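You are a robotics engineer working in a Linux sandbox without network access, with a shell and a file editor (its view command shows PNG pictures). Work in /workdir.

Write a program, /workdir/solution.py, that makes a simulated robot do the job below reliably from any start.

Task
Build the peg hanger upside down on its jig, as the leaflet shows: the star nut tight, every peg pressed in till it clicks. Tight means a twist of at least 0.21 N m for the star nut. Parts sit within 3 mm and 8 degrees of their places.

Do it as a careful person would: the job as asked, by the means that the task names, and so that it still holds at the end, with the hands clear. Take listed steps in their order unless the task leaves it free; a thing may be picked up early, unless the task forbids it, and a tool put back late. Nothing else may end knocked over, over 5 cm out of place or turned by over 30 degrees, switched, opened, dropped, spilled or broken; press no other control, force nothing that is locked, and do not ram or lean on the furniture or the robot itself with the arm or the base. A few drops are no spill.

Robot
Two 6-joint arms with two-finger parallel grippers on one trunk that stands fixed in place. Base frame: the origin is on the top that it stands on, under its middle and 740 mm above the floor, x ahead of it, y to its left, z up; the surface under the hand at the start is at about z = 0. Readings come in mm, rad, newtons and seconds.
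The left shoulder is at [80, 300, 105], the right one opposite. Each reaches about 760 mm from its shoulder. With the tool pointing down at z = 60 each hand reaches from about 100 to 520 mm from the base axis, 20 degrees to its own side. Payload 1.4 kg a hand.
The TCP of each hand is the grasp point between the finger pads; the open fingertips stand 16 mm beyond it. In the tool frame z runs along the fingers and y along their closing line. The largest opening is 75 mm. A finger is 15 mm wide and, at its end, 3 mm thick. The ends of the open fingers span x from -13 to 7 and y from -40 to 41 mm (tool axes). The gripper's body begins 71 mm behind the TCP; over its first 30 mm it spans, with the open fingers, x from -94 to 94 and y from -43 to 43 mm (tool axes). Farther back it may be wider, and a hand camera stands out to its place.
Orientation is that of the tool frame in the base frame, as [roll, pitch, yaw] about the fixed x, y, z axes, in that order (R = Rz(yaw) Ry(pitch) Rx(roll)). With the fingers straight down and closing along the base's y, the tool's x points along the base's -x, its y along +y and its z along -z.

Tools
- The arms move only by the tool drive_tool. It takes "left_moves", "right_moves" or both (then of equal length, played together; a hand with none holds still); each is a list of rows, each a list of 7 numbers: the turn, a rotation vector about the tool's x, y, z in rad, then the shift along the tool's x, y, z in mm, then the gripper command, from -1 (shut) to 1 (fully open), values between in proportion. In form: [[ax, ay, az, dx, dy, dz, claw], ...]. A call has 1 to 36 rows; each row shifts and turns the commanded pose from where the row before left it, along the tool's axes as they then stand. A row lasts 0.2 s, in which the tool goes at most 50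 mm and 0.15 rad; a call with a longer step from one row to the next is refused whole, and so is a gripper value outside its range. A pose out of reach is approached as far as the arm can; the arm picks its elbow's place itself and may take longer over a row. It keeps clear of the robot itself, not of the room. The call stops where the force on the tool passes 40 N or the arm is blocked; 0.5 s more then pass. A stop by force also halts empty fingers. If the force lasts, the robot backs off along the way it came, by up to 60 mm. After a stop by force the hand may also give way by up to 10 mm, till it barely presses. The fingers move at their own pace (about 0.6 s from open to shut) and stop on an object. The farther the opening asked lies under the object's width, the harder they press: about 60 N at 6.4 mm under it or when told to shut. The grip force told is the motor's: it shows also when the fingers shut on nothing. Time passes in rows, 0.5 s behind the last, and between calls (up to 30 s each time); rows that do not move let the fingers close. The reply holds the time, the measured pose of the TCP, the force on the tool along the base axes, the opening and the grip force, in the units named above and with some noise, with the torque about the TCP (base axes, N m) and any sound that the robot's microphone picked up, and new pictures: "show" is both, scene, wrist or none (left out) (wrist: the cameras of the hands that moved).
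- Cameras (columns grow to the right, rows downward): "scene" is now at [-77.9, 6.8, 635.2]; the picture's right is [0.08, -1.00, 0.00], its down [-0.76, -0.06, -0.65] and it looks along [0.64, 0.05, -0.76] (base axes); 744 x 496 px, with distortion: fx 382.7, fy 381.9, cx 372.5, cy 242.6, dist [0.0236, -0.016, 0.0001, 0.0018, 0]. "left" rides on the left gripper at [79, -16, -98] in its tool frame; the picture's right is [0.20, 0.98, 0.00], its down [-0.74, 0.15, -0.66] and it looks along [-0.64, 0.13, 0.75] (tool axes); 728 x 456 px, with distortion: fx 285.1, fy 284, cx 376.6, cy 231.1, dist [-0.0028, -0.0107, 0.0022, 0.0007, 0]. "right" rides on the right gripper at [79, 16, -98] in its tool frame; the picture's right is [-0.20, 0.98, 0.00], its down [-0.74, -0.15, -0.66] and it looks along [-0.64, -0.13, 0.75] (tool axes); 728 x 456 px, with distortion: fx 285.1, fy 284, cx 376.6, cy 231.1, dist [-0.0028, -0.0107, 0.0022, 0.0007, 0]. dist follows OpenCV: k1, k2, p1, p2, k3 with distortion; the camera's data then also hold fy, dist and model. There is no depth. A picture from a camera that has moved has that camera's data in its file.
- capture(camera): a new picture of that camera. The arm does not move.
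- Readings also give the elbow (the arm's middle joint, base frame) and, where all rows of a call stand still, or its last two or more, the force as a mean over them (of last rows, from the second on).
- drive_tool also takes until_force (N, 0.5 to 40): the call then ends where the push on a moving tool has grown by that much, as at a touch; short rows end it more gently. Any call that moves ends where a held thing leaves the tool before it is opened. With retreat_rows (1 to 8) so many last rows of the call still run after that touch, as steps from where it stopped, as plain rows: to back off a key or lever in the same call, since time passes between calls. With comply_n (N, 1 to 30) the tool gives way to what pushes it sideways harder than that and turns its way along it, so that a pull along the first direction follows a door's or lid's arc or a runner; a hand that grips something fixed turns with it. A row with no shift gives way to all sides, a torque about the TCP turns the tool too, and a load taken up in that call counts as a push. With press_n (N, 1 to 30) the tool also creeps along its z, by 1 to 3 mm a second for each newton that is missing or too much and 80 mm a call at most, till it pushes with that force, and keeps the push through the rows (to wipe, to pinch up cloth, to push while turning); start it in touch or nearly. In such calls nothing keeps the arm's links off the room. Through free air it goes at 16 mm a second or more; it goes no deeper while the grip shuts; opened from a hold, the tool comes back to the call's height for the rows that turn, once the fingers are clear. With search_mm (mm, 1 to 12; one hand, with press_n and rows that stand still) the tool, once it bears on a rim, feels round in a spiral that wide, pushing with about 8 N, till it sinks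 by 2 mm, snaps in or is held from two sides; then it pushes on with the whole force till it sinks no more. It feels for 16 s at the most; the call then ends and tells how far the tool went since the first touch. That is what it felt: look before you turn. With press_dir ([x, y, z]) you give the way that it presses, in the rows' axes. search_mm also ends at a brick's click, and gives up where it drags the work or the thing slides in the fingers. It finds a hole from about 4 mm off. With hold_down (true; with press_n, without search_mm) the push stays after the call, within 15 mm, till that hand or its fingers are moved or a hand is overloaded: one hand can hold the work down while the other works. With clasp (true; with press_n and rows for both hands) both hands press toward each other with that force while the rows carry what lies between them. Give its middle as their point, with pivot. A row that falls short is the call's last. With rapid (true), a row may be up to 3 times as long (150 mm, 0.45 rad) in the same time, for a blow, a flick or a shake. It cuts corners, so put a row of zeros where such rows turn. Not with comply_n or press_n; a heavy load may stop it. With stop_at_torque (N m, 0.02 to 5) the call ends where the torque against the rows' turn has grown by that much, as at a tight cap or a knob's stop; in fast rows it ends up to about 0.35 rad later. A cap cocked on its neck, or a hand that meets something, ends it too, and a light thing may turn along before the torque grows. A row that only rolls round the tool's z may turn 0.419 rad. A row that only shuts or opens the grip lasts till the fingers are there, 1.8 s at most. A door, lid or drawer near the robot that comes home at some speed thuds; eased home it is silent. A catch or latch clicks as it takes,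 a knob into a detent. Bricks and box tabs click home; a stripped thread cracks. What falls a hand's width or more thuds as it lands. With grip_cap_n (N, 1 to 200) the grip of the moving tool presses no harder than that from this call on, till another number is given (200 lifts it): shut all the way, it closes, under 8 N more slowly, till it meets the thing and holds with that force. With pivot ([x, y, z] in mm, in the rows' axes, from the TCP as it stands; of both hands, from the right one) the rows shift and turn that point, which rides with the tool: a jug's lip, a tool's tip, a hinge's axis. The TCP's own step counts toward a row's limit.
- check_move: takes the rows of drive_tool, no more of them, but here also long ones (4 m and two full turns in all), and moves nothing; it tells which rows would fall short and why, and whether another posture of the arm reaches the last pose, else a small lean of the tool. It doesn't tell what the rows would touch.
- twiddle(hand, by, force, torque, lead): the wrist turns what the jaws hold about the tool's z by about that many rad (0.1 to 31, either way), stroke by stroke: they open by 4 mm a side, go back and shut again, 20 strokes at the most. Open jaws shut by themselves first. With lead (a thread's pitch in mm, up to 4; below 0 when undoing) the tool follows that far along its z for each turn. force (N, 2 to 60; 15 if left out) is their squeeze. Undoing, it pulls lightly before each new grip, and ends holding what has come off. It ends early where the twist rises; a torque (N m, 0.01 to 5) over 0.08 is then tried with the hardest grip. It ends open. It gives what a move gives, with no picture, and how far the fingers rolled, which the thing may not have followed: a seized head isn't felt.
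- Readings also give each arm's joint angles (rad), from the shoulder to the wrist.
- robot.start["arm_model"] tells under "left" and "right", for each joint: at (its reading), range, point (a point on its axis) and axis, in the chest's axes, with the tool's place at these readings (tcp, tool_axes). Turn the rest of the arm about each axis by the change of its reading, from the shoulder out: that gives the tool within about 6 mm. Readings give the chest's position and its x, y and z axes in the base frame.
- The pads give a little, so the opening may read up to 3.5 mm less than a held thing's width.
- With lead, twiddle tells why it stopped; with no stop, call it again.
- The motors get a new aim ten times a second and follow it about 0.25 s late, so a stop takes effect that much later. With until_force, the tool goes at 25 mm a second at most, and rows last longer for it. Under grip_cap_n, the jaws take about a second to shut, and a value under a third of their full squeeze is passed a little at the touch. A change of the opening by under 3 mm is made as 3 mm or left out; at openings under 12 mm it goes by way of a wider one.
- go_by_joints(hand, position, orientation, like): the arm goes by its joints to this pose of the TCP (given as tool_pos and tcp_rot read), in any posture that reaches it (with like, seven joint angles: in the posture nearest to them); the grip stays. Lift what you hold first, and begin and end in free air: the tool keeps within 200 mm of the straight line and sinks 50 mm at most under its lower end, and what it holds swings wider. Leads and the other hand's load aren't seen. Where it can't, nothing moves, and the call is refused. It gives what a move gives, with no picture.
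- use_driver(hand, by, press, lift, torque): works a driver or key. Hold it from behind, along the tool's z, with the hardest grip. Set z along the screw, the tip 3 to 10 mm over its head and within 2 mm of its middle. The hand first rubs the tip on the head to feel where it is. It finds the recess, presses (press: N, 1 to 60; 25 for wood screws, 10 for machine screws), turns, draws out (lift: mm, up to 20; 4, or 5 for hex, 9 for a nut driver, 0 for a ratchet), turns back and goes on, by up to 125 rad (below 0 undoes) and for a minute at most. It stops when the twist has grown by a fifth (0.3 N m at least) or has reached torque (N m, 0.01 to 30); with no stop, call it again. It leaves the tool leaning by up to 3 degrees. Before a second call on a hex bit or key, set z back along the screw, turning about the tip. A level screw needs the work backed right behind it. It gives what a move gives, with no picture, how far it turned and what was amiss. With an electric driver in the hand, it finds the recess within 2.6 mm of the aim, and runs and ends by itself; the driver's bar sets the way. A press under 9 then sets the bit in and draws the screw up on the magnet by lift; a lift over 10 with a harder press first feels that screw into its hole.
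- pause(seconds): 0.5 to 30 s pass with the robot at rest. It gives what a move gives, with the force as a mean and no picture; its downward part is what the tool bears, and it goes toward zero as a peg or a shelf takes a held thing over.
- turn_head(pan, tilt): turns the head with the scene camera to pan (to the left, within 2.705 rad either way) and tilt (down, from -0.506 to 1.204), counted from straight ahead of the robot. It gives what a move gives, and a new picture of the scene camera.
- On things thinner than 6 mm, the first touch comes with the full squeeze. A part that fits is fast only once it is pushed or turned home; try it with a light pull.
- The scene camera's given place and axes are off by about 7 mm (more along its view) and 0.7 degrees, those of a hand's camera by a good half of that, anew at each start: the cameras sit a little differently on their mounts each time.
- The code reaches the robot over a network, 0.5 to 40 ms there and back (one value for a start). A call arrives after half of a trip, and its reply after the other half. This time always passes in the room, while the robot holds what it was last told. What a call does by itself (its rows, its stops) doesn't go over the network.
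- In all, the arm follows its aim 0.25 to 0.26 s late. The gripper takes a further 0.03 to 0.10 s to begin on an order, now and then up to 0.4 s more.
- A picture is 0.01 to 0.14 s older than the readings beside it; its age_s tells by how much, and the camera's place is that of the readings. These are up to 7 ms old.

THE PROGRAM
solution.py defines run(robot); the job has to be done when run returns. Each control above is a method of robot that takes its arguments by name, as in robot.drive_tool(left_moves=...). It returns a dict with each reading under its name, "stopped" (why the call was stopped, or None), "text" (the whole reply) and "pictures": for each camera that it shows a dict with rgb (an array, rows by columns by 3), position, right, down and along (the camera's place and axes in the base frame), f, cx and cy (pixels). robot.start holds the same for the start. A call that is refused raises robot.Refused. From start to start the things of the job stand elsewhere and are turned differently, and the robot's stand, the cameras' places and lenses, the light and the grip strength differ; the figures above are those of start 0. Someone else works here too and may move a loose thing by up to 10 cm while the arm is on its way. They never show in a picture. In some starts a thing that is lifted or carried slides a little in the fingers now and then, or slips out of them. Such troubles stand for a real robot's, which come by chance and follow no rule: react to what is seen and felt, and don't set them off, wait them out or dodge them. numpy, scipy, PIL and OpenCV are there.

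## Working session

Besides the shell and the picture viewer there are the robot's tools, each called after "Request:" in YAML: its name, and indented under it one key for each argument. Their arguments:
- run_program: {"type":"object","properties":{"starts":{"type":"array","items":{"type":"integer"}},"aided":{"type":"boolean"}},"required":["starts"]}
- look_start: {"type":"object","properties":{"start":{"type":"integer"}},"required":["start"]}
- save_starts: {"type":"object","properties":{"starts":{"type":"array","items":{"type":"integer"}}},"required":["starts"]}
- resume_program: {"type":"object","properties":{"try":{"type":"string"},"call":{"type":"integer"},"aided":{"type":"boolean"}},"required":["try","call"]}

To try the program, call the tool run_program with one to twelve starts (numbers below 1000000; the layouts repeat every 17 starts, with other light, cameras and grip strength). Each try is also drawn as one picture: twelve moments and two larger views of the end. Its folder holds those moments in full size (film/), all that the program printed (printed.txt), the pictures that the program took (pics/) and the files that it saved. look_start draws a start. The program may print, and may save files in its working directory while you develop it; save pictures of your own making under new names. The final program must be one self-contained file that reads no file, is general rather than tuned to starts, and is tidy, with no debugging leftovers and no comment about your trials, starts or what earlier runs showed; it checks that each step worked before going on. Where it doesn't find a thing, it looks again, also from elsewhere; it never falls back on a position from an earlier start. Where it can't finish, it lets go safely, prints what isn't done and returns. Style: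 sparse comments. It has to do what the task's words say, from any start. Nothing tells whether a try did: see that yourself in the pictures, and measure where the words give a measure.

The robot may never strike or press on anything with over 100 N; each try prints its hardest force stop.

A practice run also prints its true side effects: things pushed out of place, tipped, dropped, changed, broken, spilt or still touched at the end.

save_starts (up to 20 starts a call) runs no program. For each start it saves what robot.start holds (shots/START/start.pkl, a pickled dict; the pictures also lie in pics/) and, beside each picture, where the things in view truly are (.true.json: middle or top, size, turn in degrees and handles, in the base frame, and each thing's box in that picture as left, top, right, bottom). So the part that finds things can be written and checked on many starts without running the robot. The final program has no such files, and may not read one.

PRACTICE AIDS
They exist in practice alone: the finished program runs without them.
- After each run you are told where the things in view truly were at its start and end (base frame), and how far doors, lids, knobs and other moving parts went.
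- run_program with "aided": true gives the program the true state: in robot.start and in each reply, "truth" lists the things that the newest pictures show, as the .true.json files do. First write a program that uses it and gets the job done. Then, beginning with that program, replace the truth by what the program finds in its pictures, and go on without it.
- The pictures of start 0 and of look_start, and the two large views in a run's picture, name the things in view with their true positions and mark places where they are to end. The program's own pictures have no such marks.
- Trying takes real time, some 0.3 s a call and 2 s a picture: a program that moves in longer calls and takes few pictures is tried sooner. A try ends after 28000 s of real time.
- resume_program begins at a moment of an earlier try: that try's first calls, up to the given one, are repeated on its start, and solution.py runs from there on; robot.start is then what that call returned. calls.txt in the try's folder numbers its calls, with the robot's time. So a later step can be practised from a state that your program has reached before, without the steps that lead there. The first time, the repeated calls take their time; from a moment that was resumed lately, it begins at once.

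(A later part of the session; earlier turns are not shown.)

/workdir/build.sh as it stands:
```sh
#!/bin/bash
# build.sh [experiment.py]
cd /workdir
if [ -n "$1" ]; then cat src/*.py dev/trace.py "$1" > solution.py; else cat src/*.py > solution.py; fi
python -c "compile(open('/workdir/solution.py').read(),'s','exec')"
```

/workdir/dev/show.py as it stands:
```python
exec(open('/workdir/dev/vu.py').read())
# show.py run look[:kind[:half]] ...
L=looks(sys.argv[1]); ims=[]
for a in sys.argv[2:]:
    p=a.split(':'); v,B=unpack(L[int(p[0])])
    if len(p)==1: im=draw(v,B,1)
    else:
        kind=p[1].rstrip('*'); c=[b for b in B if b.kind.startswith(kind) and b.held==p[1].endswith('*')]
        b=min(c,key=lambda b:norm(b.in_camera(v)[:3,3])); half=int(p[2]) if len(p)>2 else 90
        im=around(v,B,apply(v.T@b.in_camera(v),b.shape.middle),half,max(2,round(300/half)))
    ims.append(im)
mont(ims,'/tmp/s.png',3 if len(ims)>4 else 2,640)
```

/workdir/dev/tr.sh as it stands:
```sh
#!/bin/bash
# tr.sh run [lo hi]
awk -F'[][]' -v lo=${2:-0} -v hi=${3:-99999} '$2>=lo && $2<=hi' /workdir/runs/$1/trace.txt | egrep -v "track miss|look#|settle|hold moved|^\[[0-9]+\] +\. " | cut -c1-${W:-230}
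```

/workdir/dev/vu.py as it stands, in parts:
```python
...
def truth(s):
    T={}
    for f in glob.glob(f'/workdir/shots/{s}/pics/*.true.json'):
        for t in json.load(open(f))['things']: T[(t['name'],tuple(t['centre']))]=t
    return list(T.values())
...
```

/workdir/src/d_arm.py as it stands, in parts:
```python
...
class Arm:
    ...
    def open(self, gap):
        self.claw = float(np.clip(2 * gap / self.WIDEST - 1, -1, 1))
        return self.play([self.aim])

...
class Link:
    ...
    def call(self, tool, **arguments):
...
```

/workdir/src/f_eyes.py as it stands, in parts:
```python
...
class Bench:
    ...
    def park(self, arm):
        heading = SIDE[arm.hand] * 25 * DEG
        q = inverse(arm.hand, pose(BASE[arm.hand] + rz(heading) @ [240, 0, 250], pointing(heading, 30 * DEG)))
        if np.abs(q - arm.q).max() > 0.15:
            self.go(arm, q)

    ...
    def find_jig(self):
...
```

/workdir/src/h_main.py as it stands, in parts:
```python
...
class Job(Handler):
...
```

```bash
cd /workdir; for s in 15 16; do echo == $s; W=420 dev/tr.sh 023_start$s | head -32; done; python - <<'E'
exec(open('/workdir/dev/vu.py').read())
for s in (15,16):
    print(s,[(t['name'],t['centre'][:2],t['yaw']) for t in truth(s) if 'peg' not in t['name'] or 'stand' in t['name']])
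E
```

```text
== 15
[4] survey hub[321, 92, 0]0 jig[321, 92, 0]0 leaflet[464, -101, 0]-50 stand[167, -74, 0]78 yellow[207, -135, 15]78 yellow[116, -63, 15]78 yellow[229, -34, 15]78 yellow[178, -23, 15]78 red[106, -114, 15]78 red[218, -84, 15]78 red[167, -74, 15]78 red[127, -12, 15]78 green[156, -125, 15]78 bar[466, 236, 0]-44 bar[500, 282, 0]-38 bar[578, 327, 0]-45 disc[660, 128, 0]-0 nut[248, -215, 0]24 bar[557, -17, 0]-140
[11] calibrated right [-0.1  0.2  0.7  1.3  1.4  1.2] [-1.8  3.6  1.2  0.3  0.1  0.1] hub [323.1  96.8] 0.5
[19] calibrated left [-0.6 -0.2  0.8 -0.3  0.9 -0.2] [-1.4  3.0  5.0  0.5  0.3 -0.1] hub [332.0  91.1] -0.6
[34] TROUBLE the hanger arm is not where it seemed to be
[34] SEEK bar[563, -23, 0]-141 
[90] TROUBLE the hanger arm is not to be found
[90] SEEK bar[563, -23, 0]-141 fell
[107] seek ends None bar[559, -25, 16]165/tilt170
[107] PICK left bar[478, 232, 0]-45 lean 10 w 16 at [34.0  0.0 18.5] heading 0 real 187
[160]    feel_in left -0.3
[163]    seated bar [-1.1  0.3 -0.4 -0.1 -0.1  0.1]
[163] PICK left bar[513, 275, 0]-39 lean 15 w 16 at [33.5  0.0 18.8] heading 0 real 237
[191]    feel_in left 0.3
[194]    seated bar [0.3 0.1 0.3 0.2 0.1 0.2]
[194] PICK left bar[678, 232, 0]135 lean 40 w 16 at [40.6 -0.0 18.3] heading 180 real 265
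[221]    feel_in left -0.0
[224]    seated bar [-0.9  0.2  0.0 -0.0  0.1 -0.0]
[224] MAKE_WAY bar[548, -29, 19]-170/tilt162 fell
[224] TROUBLE no hand can get at the hanger arm
[224] MAKE_WAY bar[548, -29, 19]-170/tilt162 fell
[224] TROUBLE no hand can get at the hanger arm
[224] MAKE_WAY bar[548, -29, 19]-170/tilt162 fell
[224] TROUBLE no hand can get at the hanger arm
[224] MAKE_WAY bar[548, -29, 19]-170/tilt162 fell
[224] TROUBLE no hand can get at the hanger arm
[224] MAKE_WAY bar[548, -29, 19]-170/tilt162 fell
[224] TROUBLE no hand can get at the hanger arm
[224] MAKE_WAY bar[548, -29, 19]-170/tilt162 fell
[224] TROUBLE no hand can get at the hanger arm
[224] MAKE_WAY bar[548, -29, 19]-170/tilt162 fell
[224] TROUBLE no hand can get at the hanger arm
[224] MAKE_WAY bar[548, -29, 19]-170/tilt162 fell
== 16
[4] survey hub[401, 165, 0]-0 jig[401, 165, 0]-0 leaflet[510, -77, 0]-44 stand[235, 32, 0]64 yellow[259, -38, 15]64 yellow[189, 54, 15]64 yellow[305, 55, 15]64 yellow[258, 78, 15]64 red[282, 9, 15]64 red[166, 8, 15]64 red[235, 32, 15]64 red[211, 101, 15]64 green[213, -15, 15]64 bar[522, 462, 0]-70 bar[573, 475, 0]-41 bar[636, 493, 0]-31 disc[739, 202, 0]-0 nut[377, -102, 0]43 bar[920, 29, 0]45
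[11] calibrated right [ 0.7 -0.4  0.5 -2.7 -1.5  1.4] [ 2.3  3.7  2.5 -0.1  0.2 -0.1] hub [411.6 162.9] 0.4
[19] calibrated left [ 1.6  0.7 -0.0  3.1  1.6  1.9] [-1.4 -0.9 -5.0  0.2 -0.2  0.1] hub [397.4 173.4] 2.0
[23] TROUBLE out of reach
[24] TROUBLE out of reach
[25] TROUBLE out of reach
[26] TROUBLE out of reach
[27] TROUBLE out of reach
[28] TROUBLE out of reach
[29] TROUBLE out of reach
[30] TROUBLE out of reach
[31] TROUBLE out of reach
[32] TROUBLE out of reach
[33]    ASSEMBLY end hu[0.0 0.0 0.0]0.0
[33] real 45
15 [('hanger arm', [523.0, 191.0], -44.0), ('hanger arm', [377.0, 271.0], -39.0), ('hanger arm', [636.0, 281.0], 136.0), ('hanger arm', [563.0, 241.0], -39.0), ('lock disc', [674.0, 125.0], -131.0), ('star nut', [257.0, -214.0], -144.0), ('hanger hub', [332.0, 92.0], -90.0)]
16 [('hanger arm', [481.0, 301.0], -68.0), ('hanger arm', [542.0, 402.0], -70.0), ('hanger arm', [618.0, 433.0], 140.0), ('hanger arm', [687.0, 460.0], -32.0), ('lock disc', [739.0, 201.0], -132.0), ('star nut', [379.0, -105.0], -131.0), ('leaflet', [579.0, -139.0], -132.0)]
```

```bash
cd /workdir; python dev/show.py 023_start21 40:nut 41:nut 43:nut 45:nut 56:nut 57:nut; ls runs/023_start15/pics | head -12; python - <<'E'
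import cv2,numpy as np
ims=[cv2.imread(f'/workdir/runs/023_start{s}/pics/004_scene.png') for s in (15,16)]
cv2.imwrite('/tmp/t.png',np.vstack([cv2.resize(i[60:330,120:600],None,fx=2.2,fy=2.2,interpolation=cv2.INTER_CUBIC) for i in ims]))
E
```

```text
000_left.json
000_left.png
000_right.json
000_right.png
000_scene.json
000_scene.png
004_scene.json
004_scene.png
005_scene.json
005_scene.png
009_right.json
009_right.png
```

View /tmp/s.png

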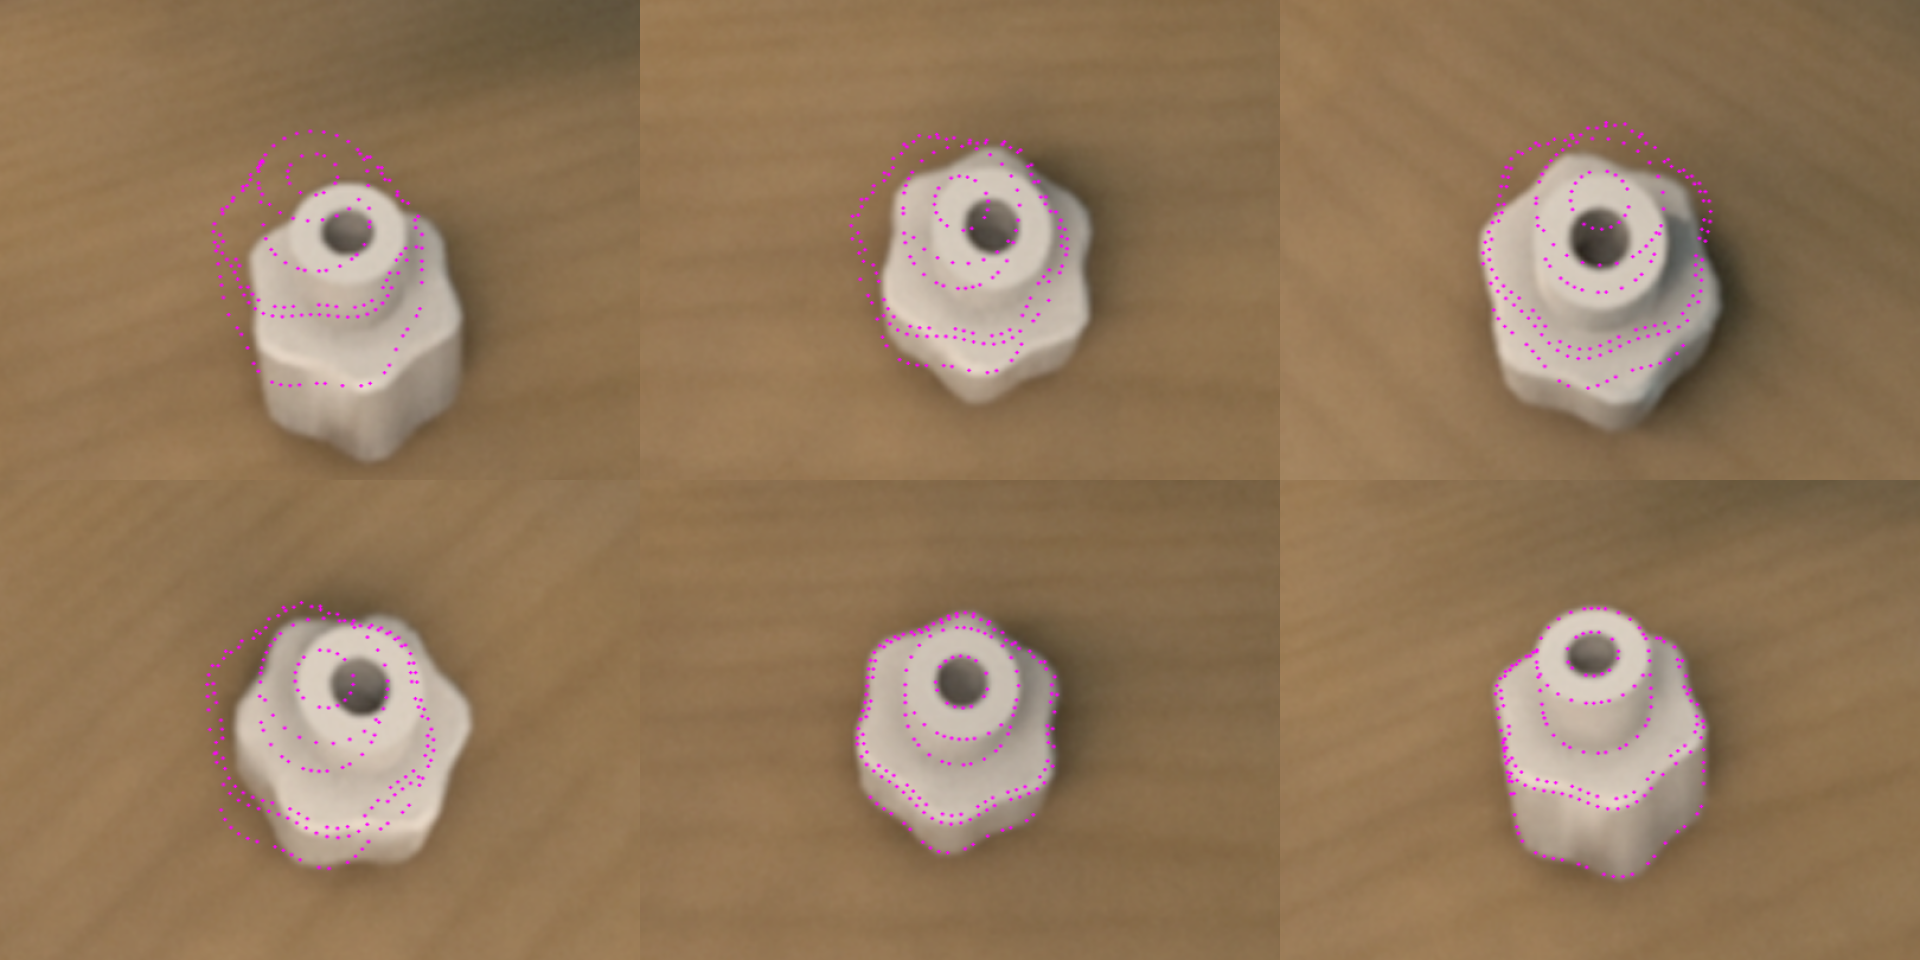

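View /tmp/t.png

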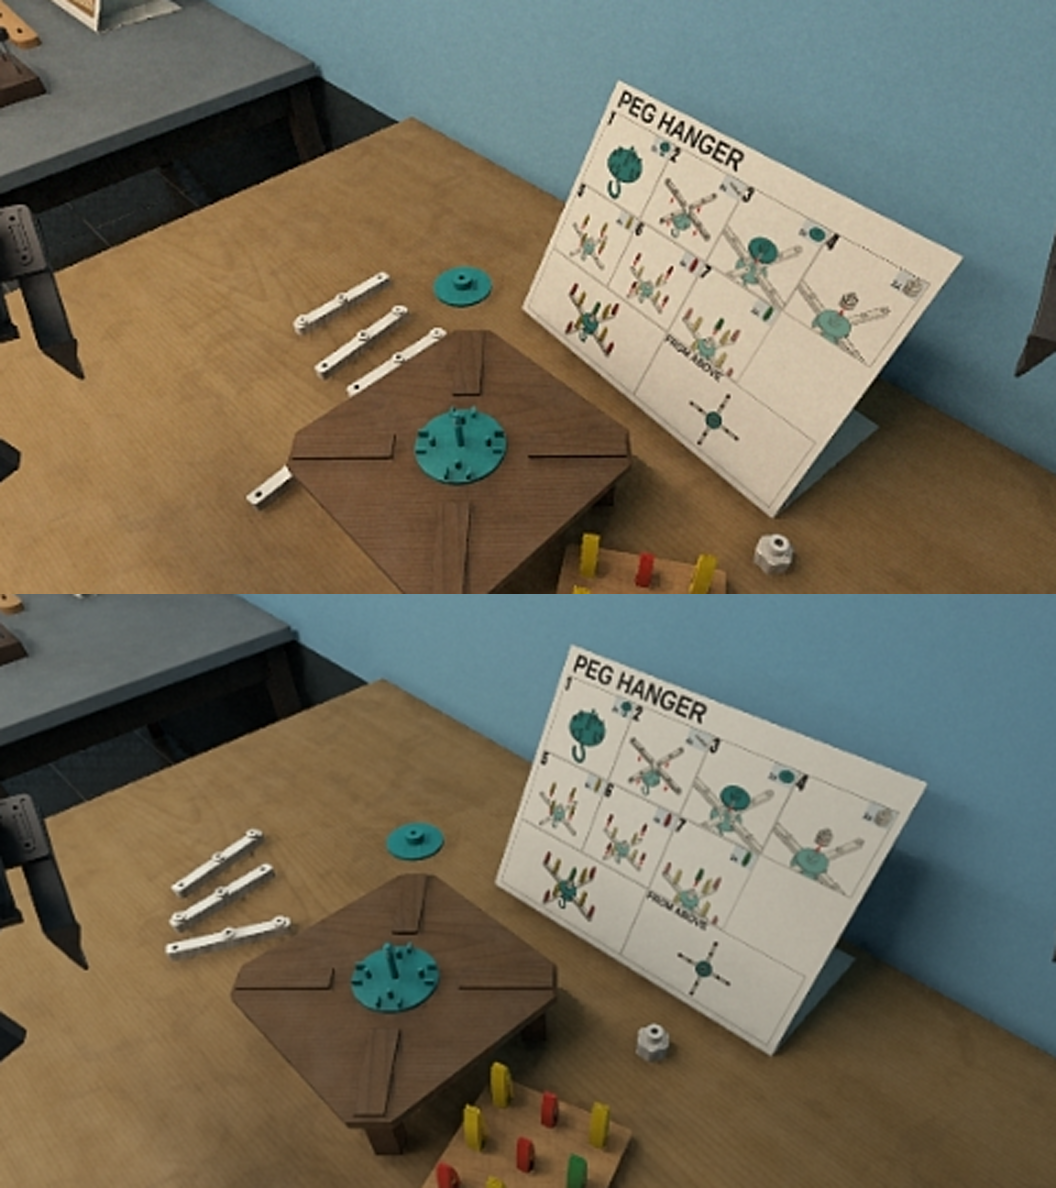

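```bash
cd /workdir; cat dev/mock.py | head -150; cat runs/023_start15/pics/004_scene.json | head -c 900
```

```text
exec(open('/workdir/dev/lay.py').read())
class Mock:
    class Refused(Exception): pass
    def __init__(s,n):
        s.start=shot(n); s.r={k:v for k,v in s.start.items()}; s.T={h:read_pose(s.r,h) for h in HANDS}; s.width=0; s.n=0; s.rows=0; s.looks=0
    def reply(s):
        s.n+=1; s.r=dict(s.r,text='',stopped=None)
        for h in HANDS: s.r[h+'_tool_pos']=s.T[h][:3,3].tolist(); s.r[h+'_tcp_rot']=Rotation.from_matrix(s.T[h][:3,:3]).as_euler('xyz').tolist()
        return s.r
    def drive_tool(s,**k):
        for h in HANDS:
            for row in k.get(h+'_moves',()):
                assert norm(np.array(row[3:6]))<=50 and norm(np.array(row[:3]))<=.15,row
                s.T[h]=nudged(s.T[h],np.r_[row[3:6],row[:3]]); s.rows+=1
                s.r[h+'_finger_gap']=s.width if row[6]<=-1 and 'grip_cap_n' in k else s.r[h+'_finger_gap'] if row[6]<=-1 else (row[6]+1)/2*75
        return s.reply()
    def pause(s,**k): return s.reply()
    def go_by_joints(s,**k): return s.reply()
class FB:
    support=1
    def found(s,*a): return True
VERB=os.environ.get('V')
class MJ(Job):
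    def get_ready(s):
        s.H,s.things=layout(s.s); s.calibration.x[[3,27]]=-2.3*DEG
        if s.jit:
            rng=np.random.default_rng(s.jit); M=upright(*rng.normal(0,6,2),0,rng.normal(0,1)*DEG)
            for t in s.things: t.T=M@t.T
            for k in (0,24): s.calibration.x[k:k+6]+=rng.normal(0,1,6)*np.array([.6,.6,.6,1.5,1.5,1.5])*DEG
        s.all('stand')[0].state='loose'
        for arm in s.arms: s.park(arm)
        s.table=ConvexHull([t.middle[:2] for t in s.things]+[b[:2] for b in BASE.values()]).equations
        s.calibrated=list(s.arms); s.all('hub')[0].state='placed'; s.log=[]
    def look(s,arm,hold_slack=None):
        s.link.robot.looks+=1
        for t in s.things:
            if norm((t.T-arm.T)[:2,3])<260: t.checked=True
        return None,{t:FB() for t in s.things}
    def pick(s,arm,part,g):
        s.link.robot.width=g.width-1.5; s.log.append(f'{part.kind[0]}{arm.hand[0].upper()}{g.lean/DEG:.0f}')
        if VERB: print('pick',s.log[-1],part.T[:3,3])
        super().pick(arm,part,g)
    def drag(s,part,onward):
        a=part.T; r=super().drag(part,onward); s.log.append(f'DRAG{r}{(part.T-a)[:2,3].round()}'); return r
    def put_down(s,arm,T): s.log.append(f'PUT{T[:3,3].round()}t{tilt_of(T)/DEG:.0f}'); super().put_down(arm,T)
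    def feel_in(s,arm,T):
        s.hover(arm,T); s.dab(arm,T); arm.track(s.tool_for(arm,T,8.5 if arm.held.kind=='nut' else 0)); return s.height(arm,T)
    def find_mouth(s,arm,place):
        s.hover(arm,shifted(place(),[0,4,0])); s.hover(arm,place()); s.dab(arm,place()); return place()
    def press(s,arm,T,most): arm.track(s.tool_for(arm,T)); return True
    def tighten(s):
        s.link.robot.width=32
        for b in s.all('bar'): b.T=b.T@upright(0,0,0,2*DEG)
        super().tighten()
_i=Spanner.__init__
def _init(s,job): _i(s,job); job.log.append(f'[{s.arm.hand[0].upper()}{s.lean/DEG:.0f} {(s.first-s.last)/DEG:.0f}]')
Spanner.__init__=_init
Spanner.twist=lambda s,r:1. if s.height<0 else .1
if __name__=='__main__':
  for n in sys.argv[1:]:
    n,jit=map(int,(n+':0').split(':')[:2])
    t0=time.time(); r=Mock(n); job=MJ(r); job.s=n; job.jit=jit
    job.build(); job.finish(); print(n,jit,' '.join(job.log),'calls',r.n,'rows',r.rows,'looks',r.looks,'cpu',round(time.time()-t0),flush=True)
{"position": [-77.6, -0.1, 635.0], "right": [-0.0014, -1.0, 0.0], "down": [-0.7648, 0.0011, -0.6442], "along": [0.6442, -0.0009, -0.7648], "f": 314.1, "cx": 372.5, "cy": 242.6, "fy": 313.5, "dist": [0.0236, -0.016, 0.0001, 0.0018, 0], "model": "radial", "age_s": 0.023}
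```

```bash
cd /workdir; cat > dev/views.py <<'E'
def experiment(robot):
    job = Job(robot)
    out = [dict(robot.start)]
    job.find_jig()
    for arm in job.arms: job.park(arm)
    for pan, tilt in ((0, .87), (.5, .87), (-.5, .87), (0, 1.15), (1., .95), (-1., .95)):
        out.append(dict(job.link.call('turn_head', pan=pan, tilt=tilt)))
    pickle.dump(out, open('views.pkl', 'wb'))
E
./build.sh dev/views.py; cat dev/lay.py
```

```text
exec(open('/workdir/dev/vu.py').read())
HUBS={s:(320,y,45) for s,y in enumerate((50,50,150,-250,50,-50,50,-50,50,150,50,50,-50,50,50))}; HUBS.update({15:(332,92,0),16:(402,163,0)})
LEAF={0:(234,77,-2),1:(236,-109,-1),2:(227,-86,4),3:(227,102,-2),4:(240,-82,-1),5:(232,45,-8),6:(243,34,4),7:(245,52,0),8:(213,-133,9),9:(228,26,-9),10:(247,-11,0),11:(250,-79,1),12:(253,122,0),13:(240,55,2),14:(256,111,-2),15:(227,-13,-50),16:(242,-98,-42)}
def layout(s):
    x,y,a=HUBS[s]; H=upright(x,y,0,a*DEG); lx,ly,la=LEAF[s]
    things=[Thing('hub',H,'fixed'),Thing('jig',H,'fixed'),Thing('leaflet',upright(x,y,0,la*DEG)@upright(lx,ly),'fixed')]
    for t in truth(s):
        n=t['name']; T=upright(*t['centre'][:2],0,t['yaw']*DEG)
        if n=='hanger arm': things.append(Thing('bar',T@upright(-62,0)))
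        elif n=='lock disc': things.append(Thing('disc',T))
        elif n=='star nut': things.append(Thing('nut',T))
        elif n=='peg stand': things.append(Thing('stand',T,'fixed'))
        elif n.endswith('peg'): things.append(Thing(n.split()[-2],shifted(T,UP*15)))
    if not any(t.kind=='stand' for t in things):
        P=[t for t in things if t.kind in PEG_HEIGHT]; things.append(Thing('stand',upright(*np.mean([t.T[:2,3] for t in P],0),0,yaw_of(P[0].T)),'fixed'))
    return H,things
def seats_of(H,kind):
    half=upright(0,0,0,np.pi)
    if kind=='bar': return [[H@Q@upright(PIN_AT,0,PLATE_Z)] for Q in QUARTERS]
    if kind in SOCKET_AT: return [[H@Q@upright(PIN_AT+SOCKET_AT[kind],0,PLATE_Z+SOCKET_TOP)@x for x in (np.eye(4),half)] for Q in QUARTERS]
    z=PLATE_Z+BAR_TOP+{'disc':0,'nut':DISC_TOP,'green':DISC_TOP+NUT_TOP}[kind]
    return [[H@upright(0,0,z,a*DEG) for a in range(0,360,90 if kind=='green' else 30)]]
class R: pass
def setup(s):
    r=R(); r.start=shot(s); link=Link(r); cal=Calibration(); cal.x[[3,27]]=-2.3*DEG
    return [Arm(link,cal,h) for h in HANDS],*layout(s)
def plot(s,size=420):
    arms,H,things=setup(s); im=np.full((size,size,3),255,np.uint8); sc=size/1300
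    P=lambda X:np.c_[size/2-X[:,1]*sc,size-(X[:,0]+150)*sc].astype(np.int32)
    for t in things:
        for T,(a,b,c,r) in t.shape.blocks:
            cv2.polylines(im,[P(apply(t.T@T,at_level(rounded(-a,a,-b,b,min(r,a,b)),c)))],True,dict(yellow=(0,180,220),red=(0,0,255),green=(0,160,0),disc=(160,160,0)).get(t.kind,(0,0,0)))
        if t.kind=='bar': cv2.circle(im,tuple(map(int,P(t.T[None,:3,3])[0])),3,(255,0,0),-1)
    for b in BASE.values():
        for r in (58,600): cv2.circle(im,tuple(map(int,P(b[None])[0])),int(r*sc),(180,180,180))
    cv2.putText(im,str(s),(5,20),0,.7,(0,0,0),2); return im
```

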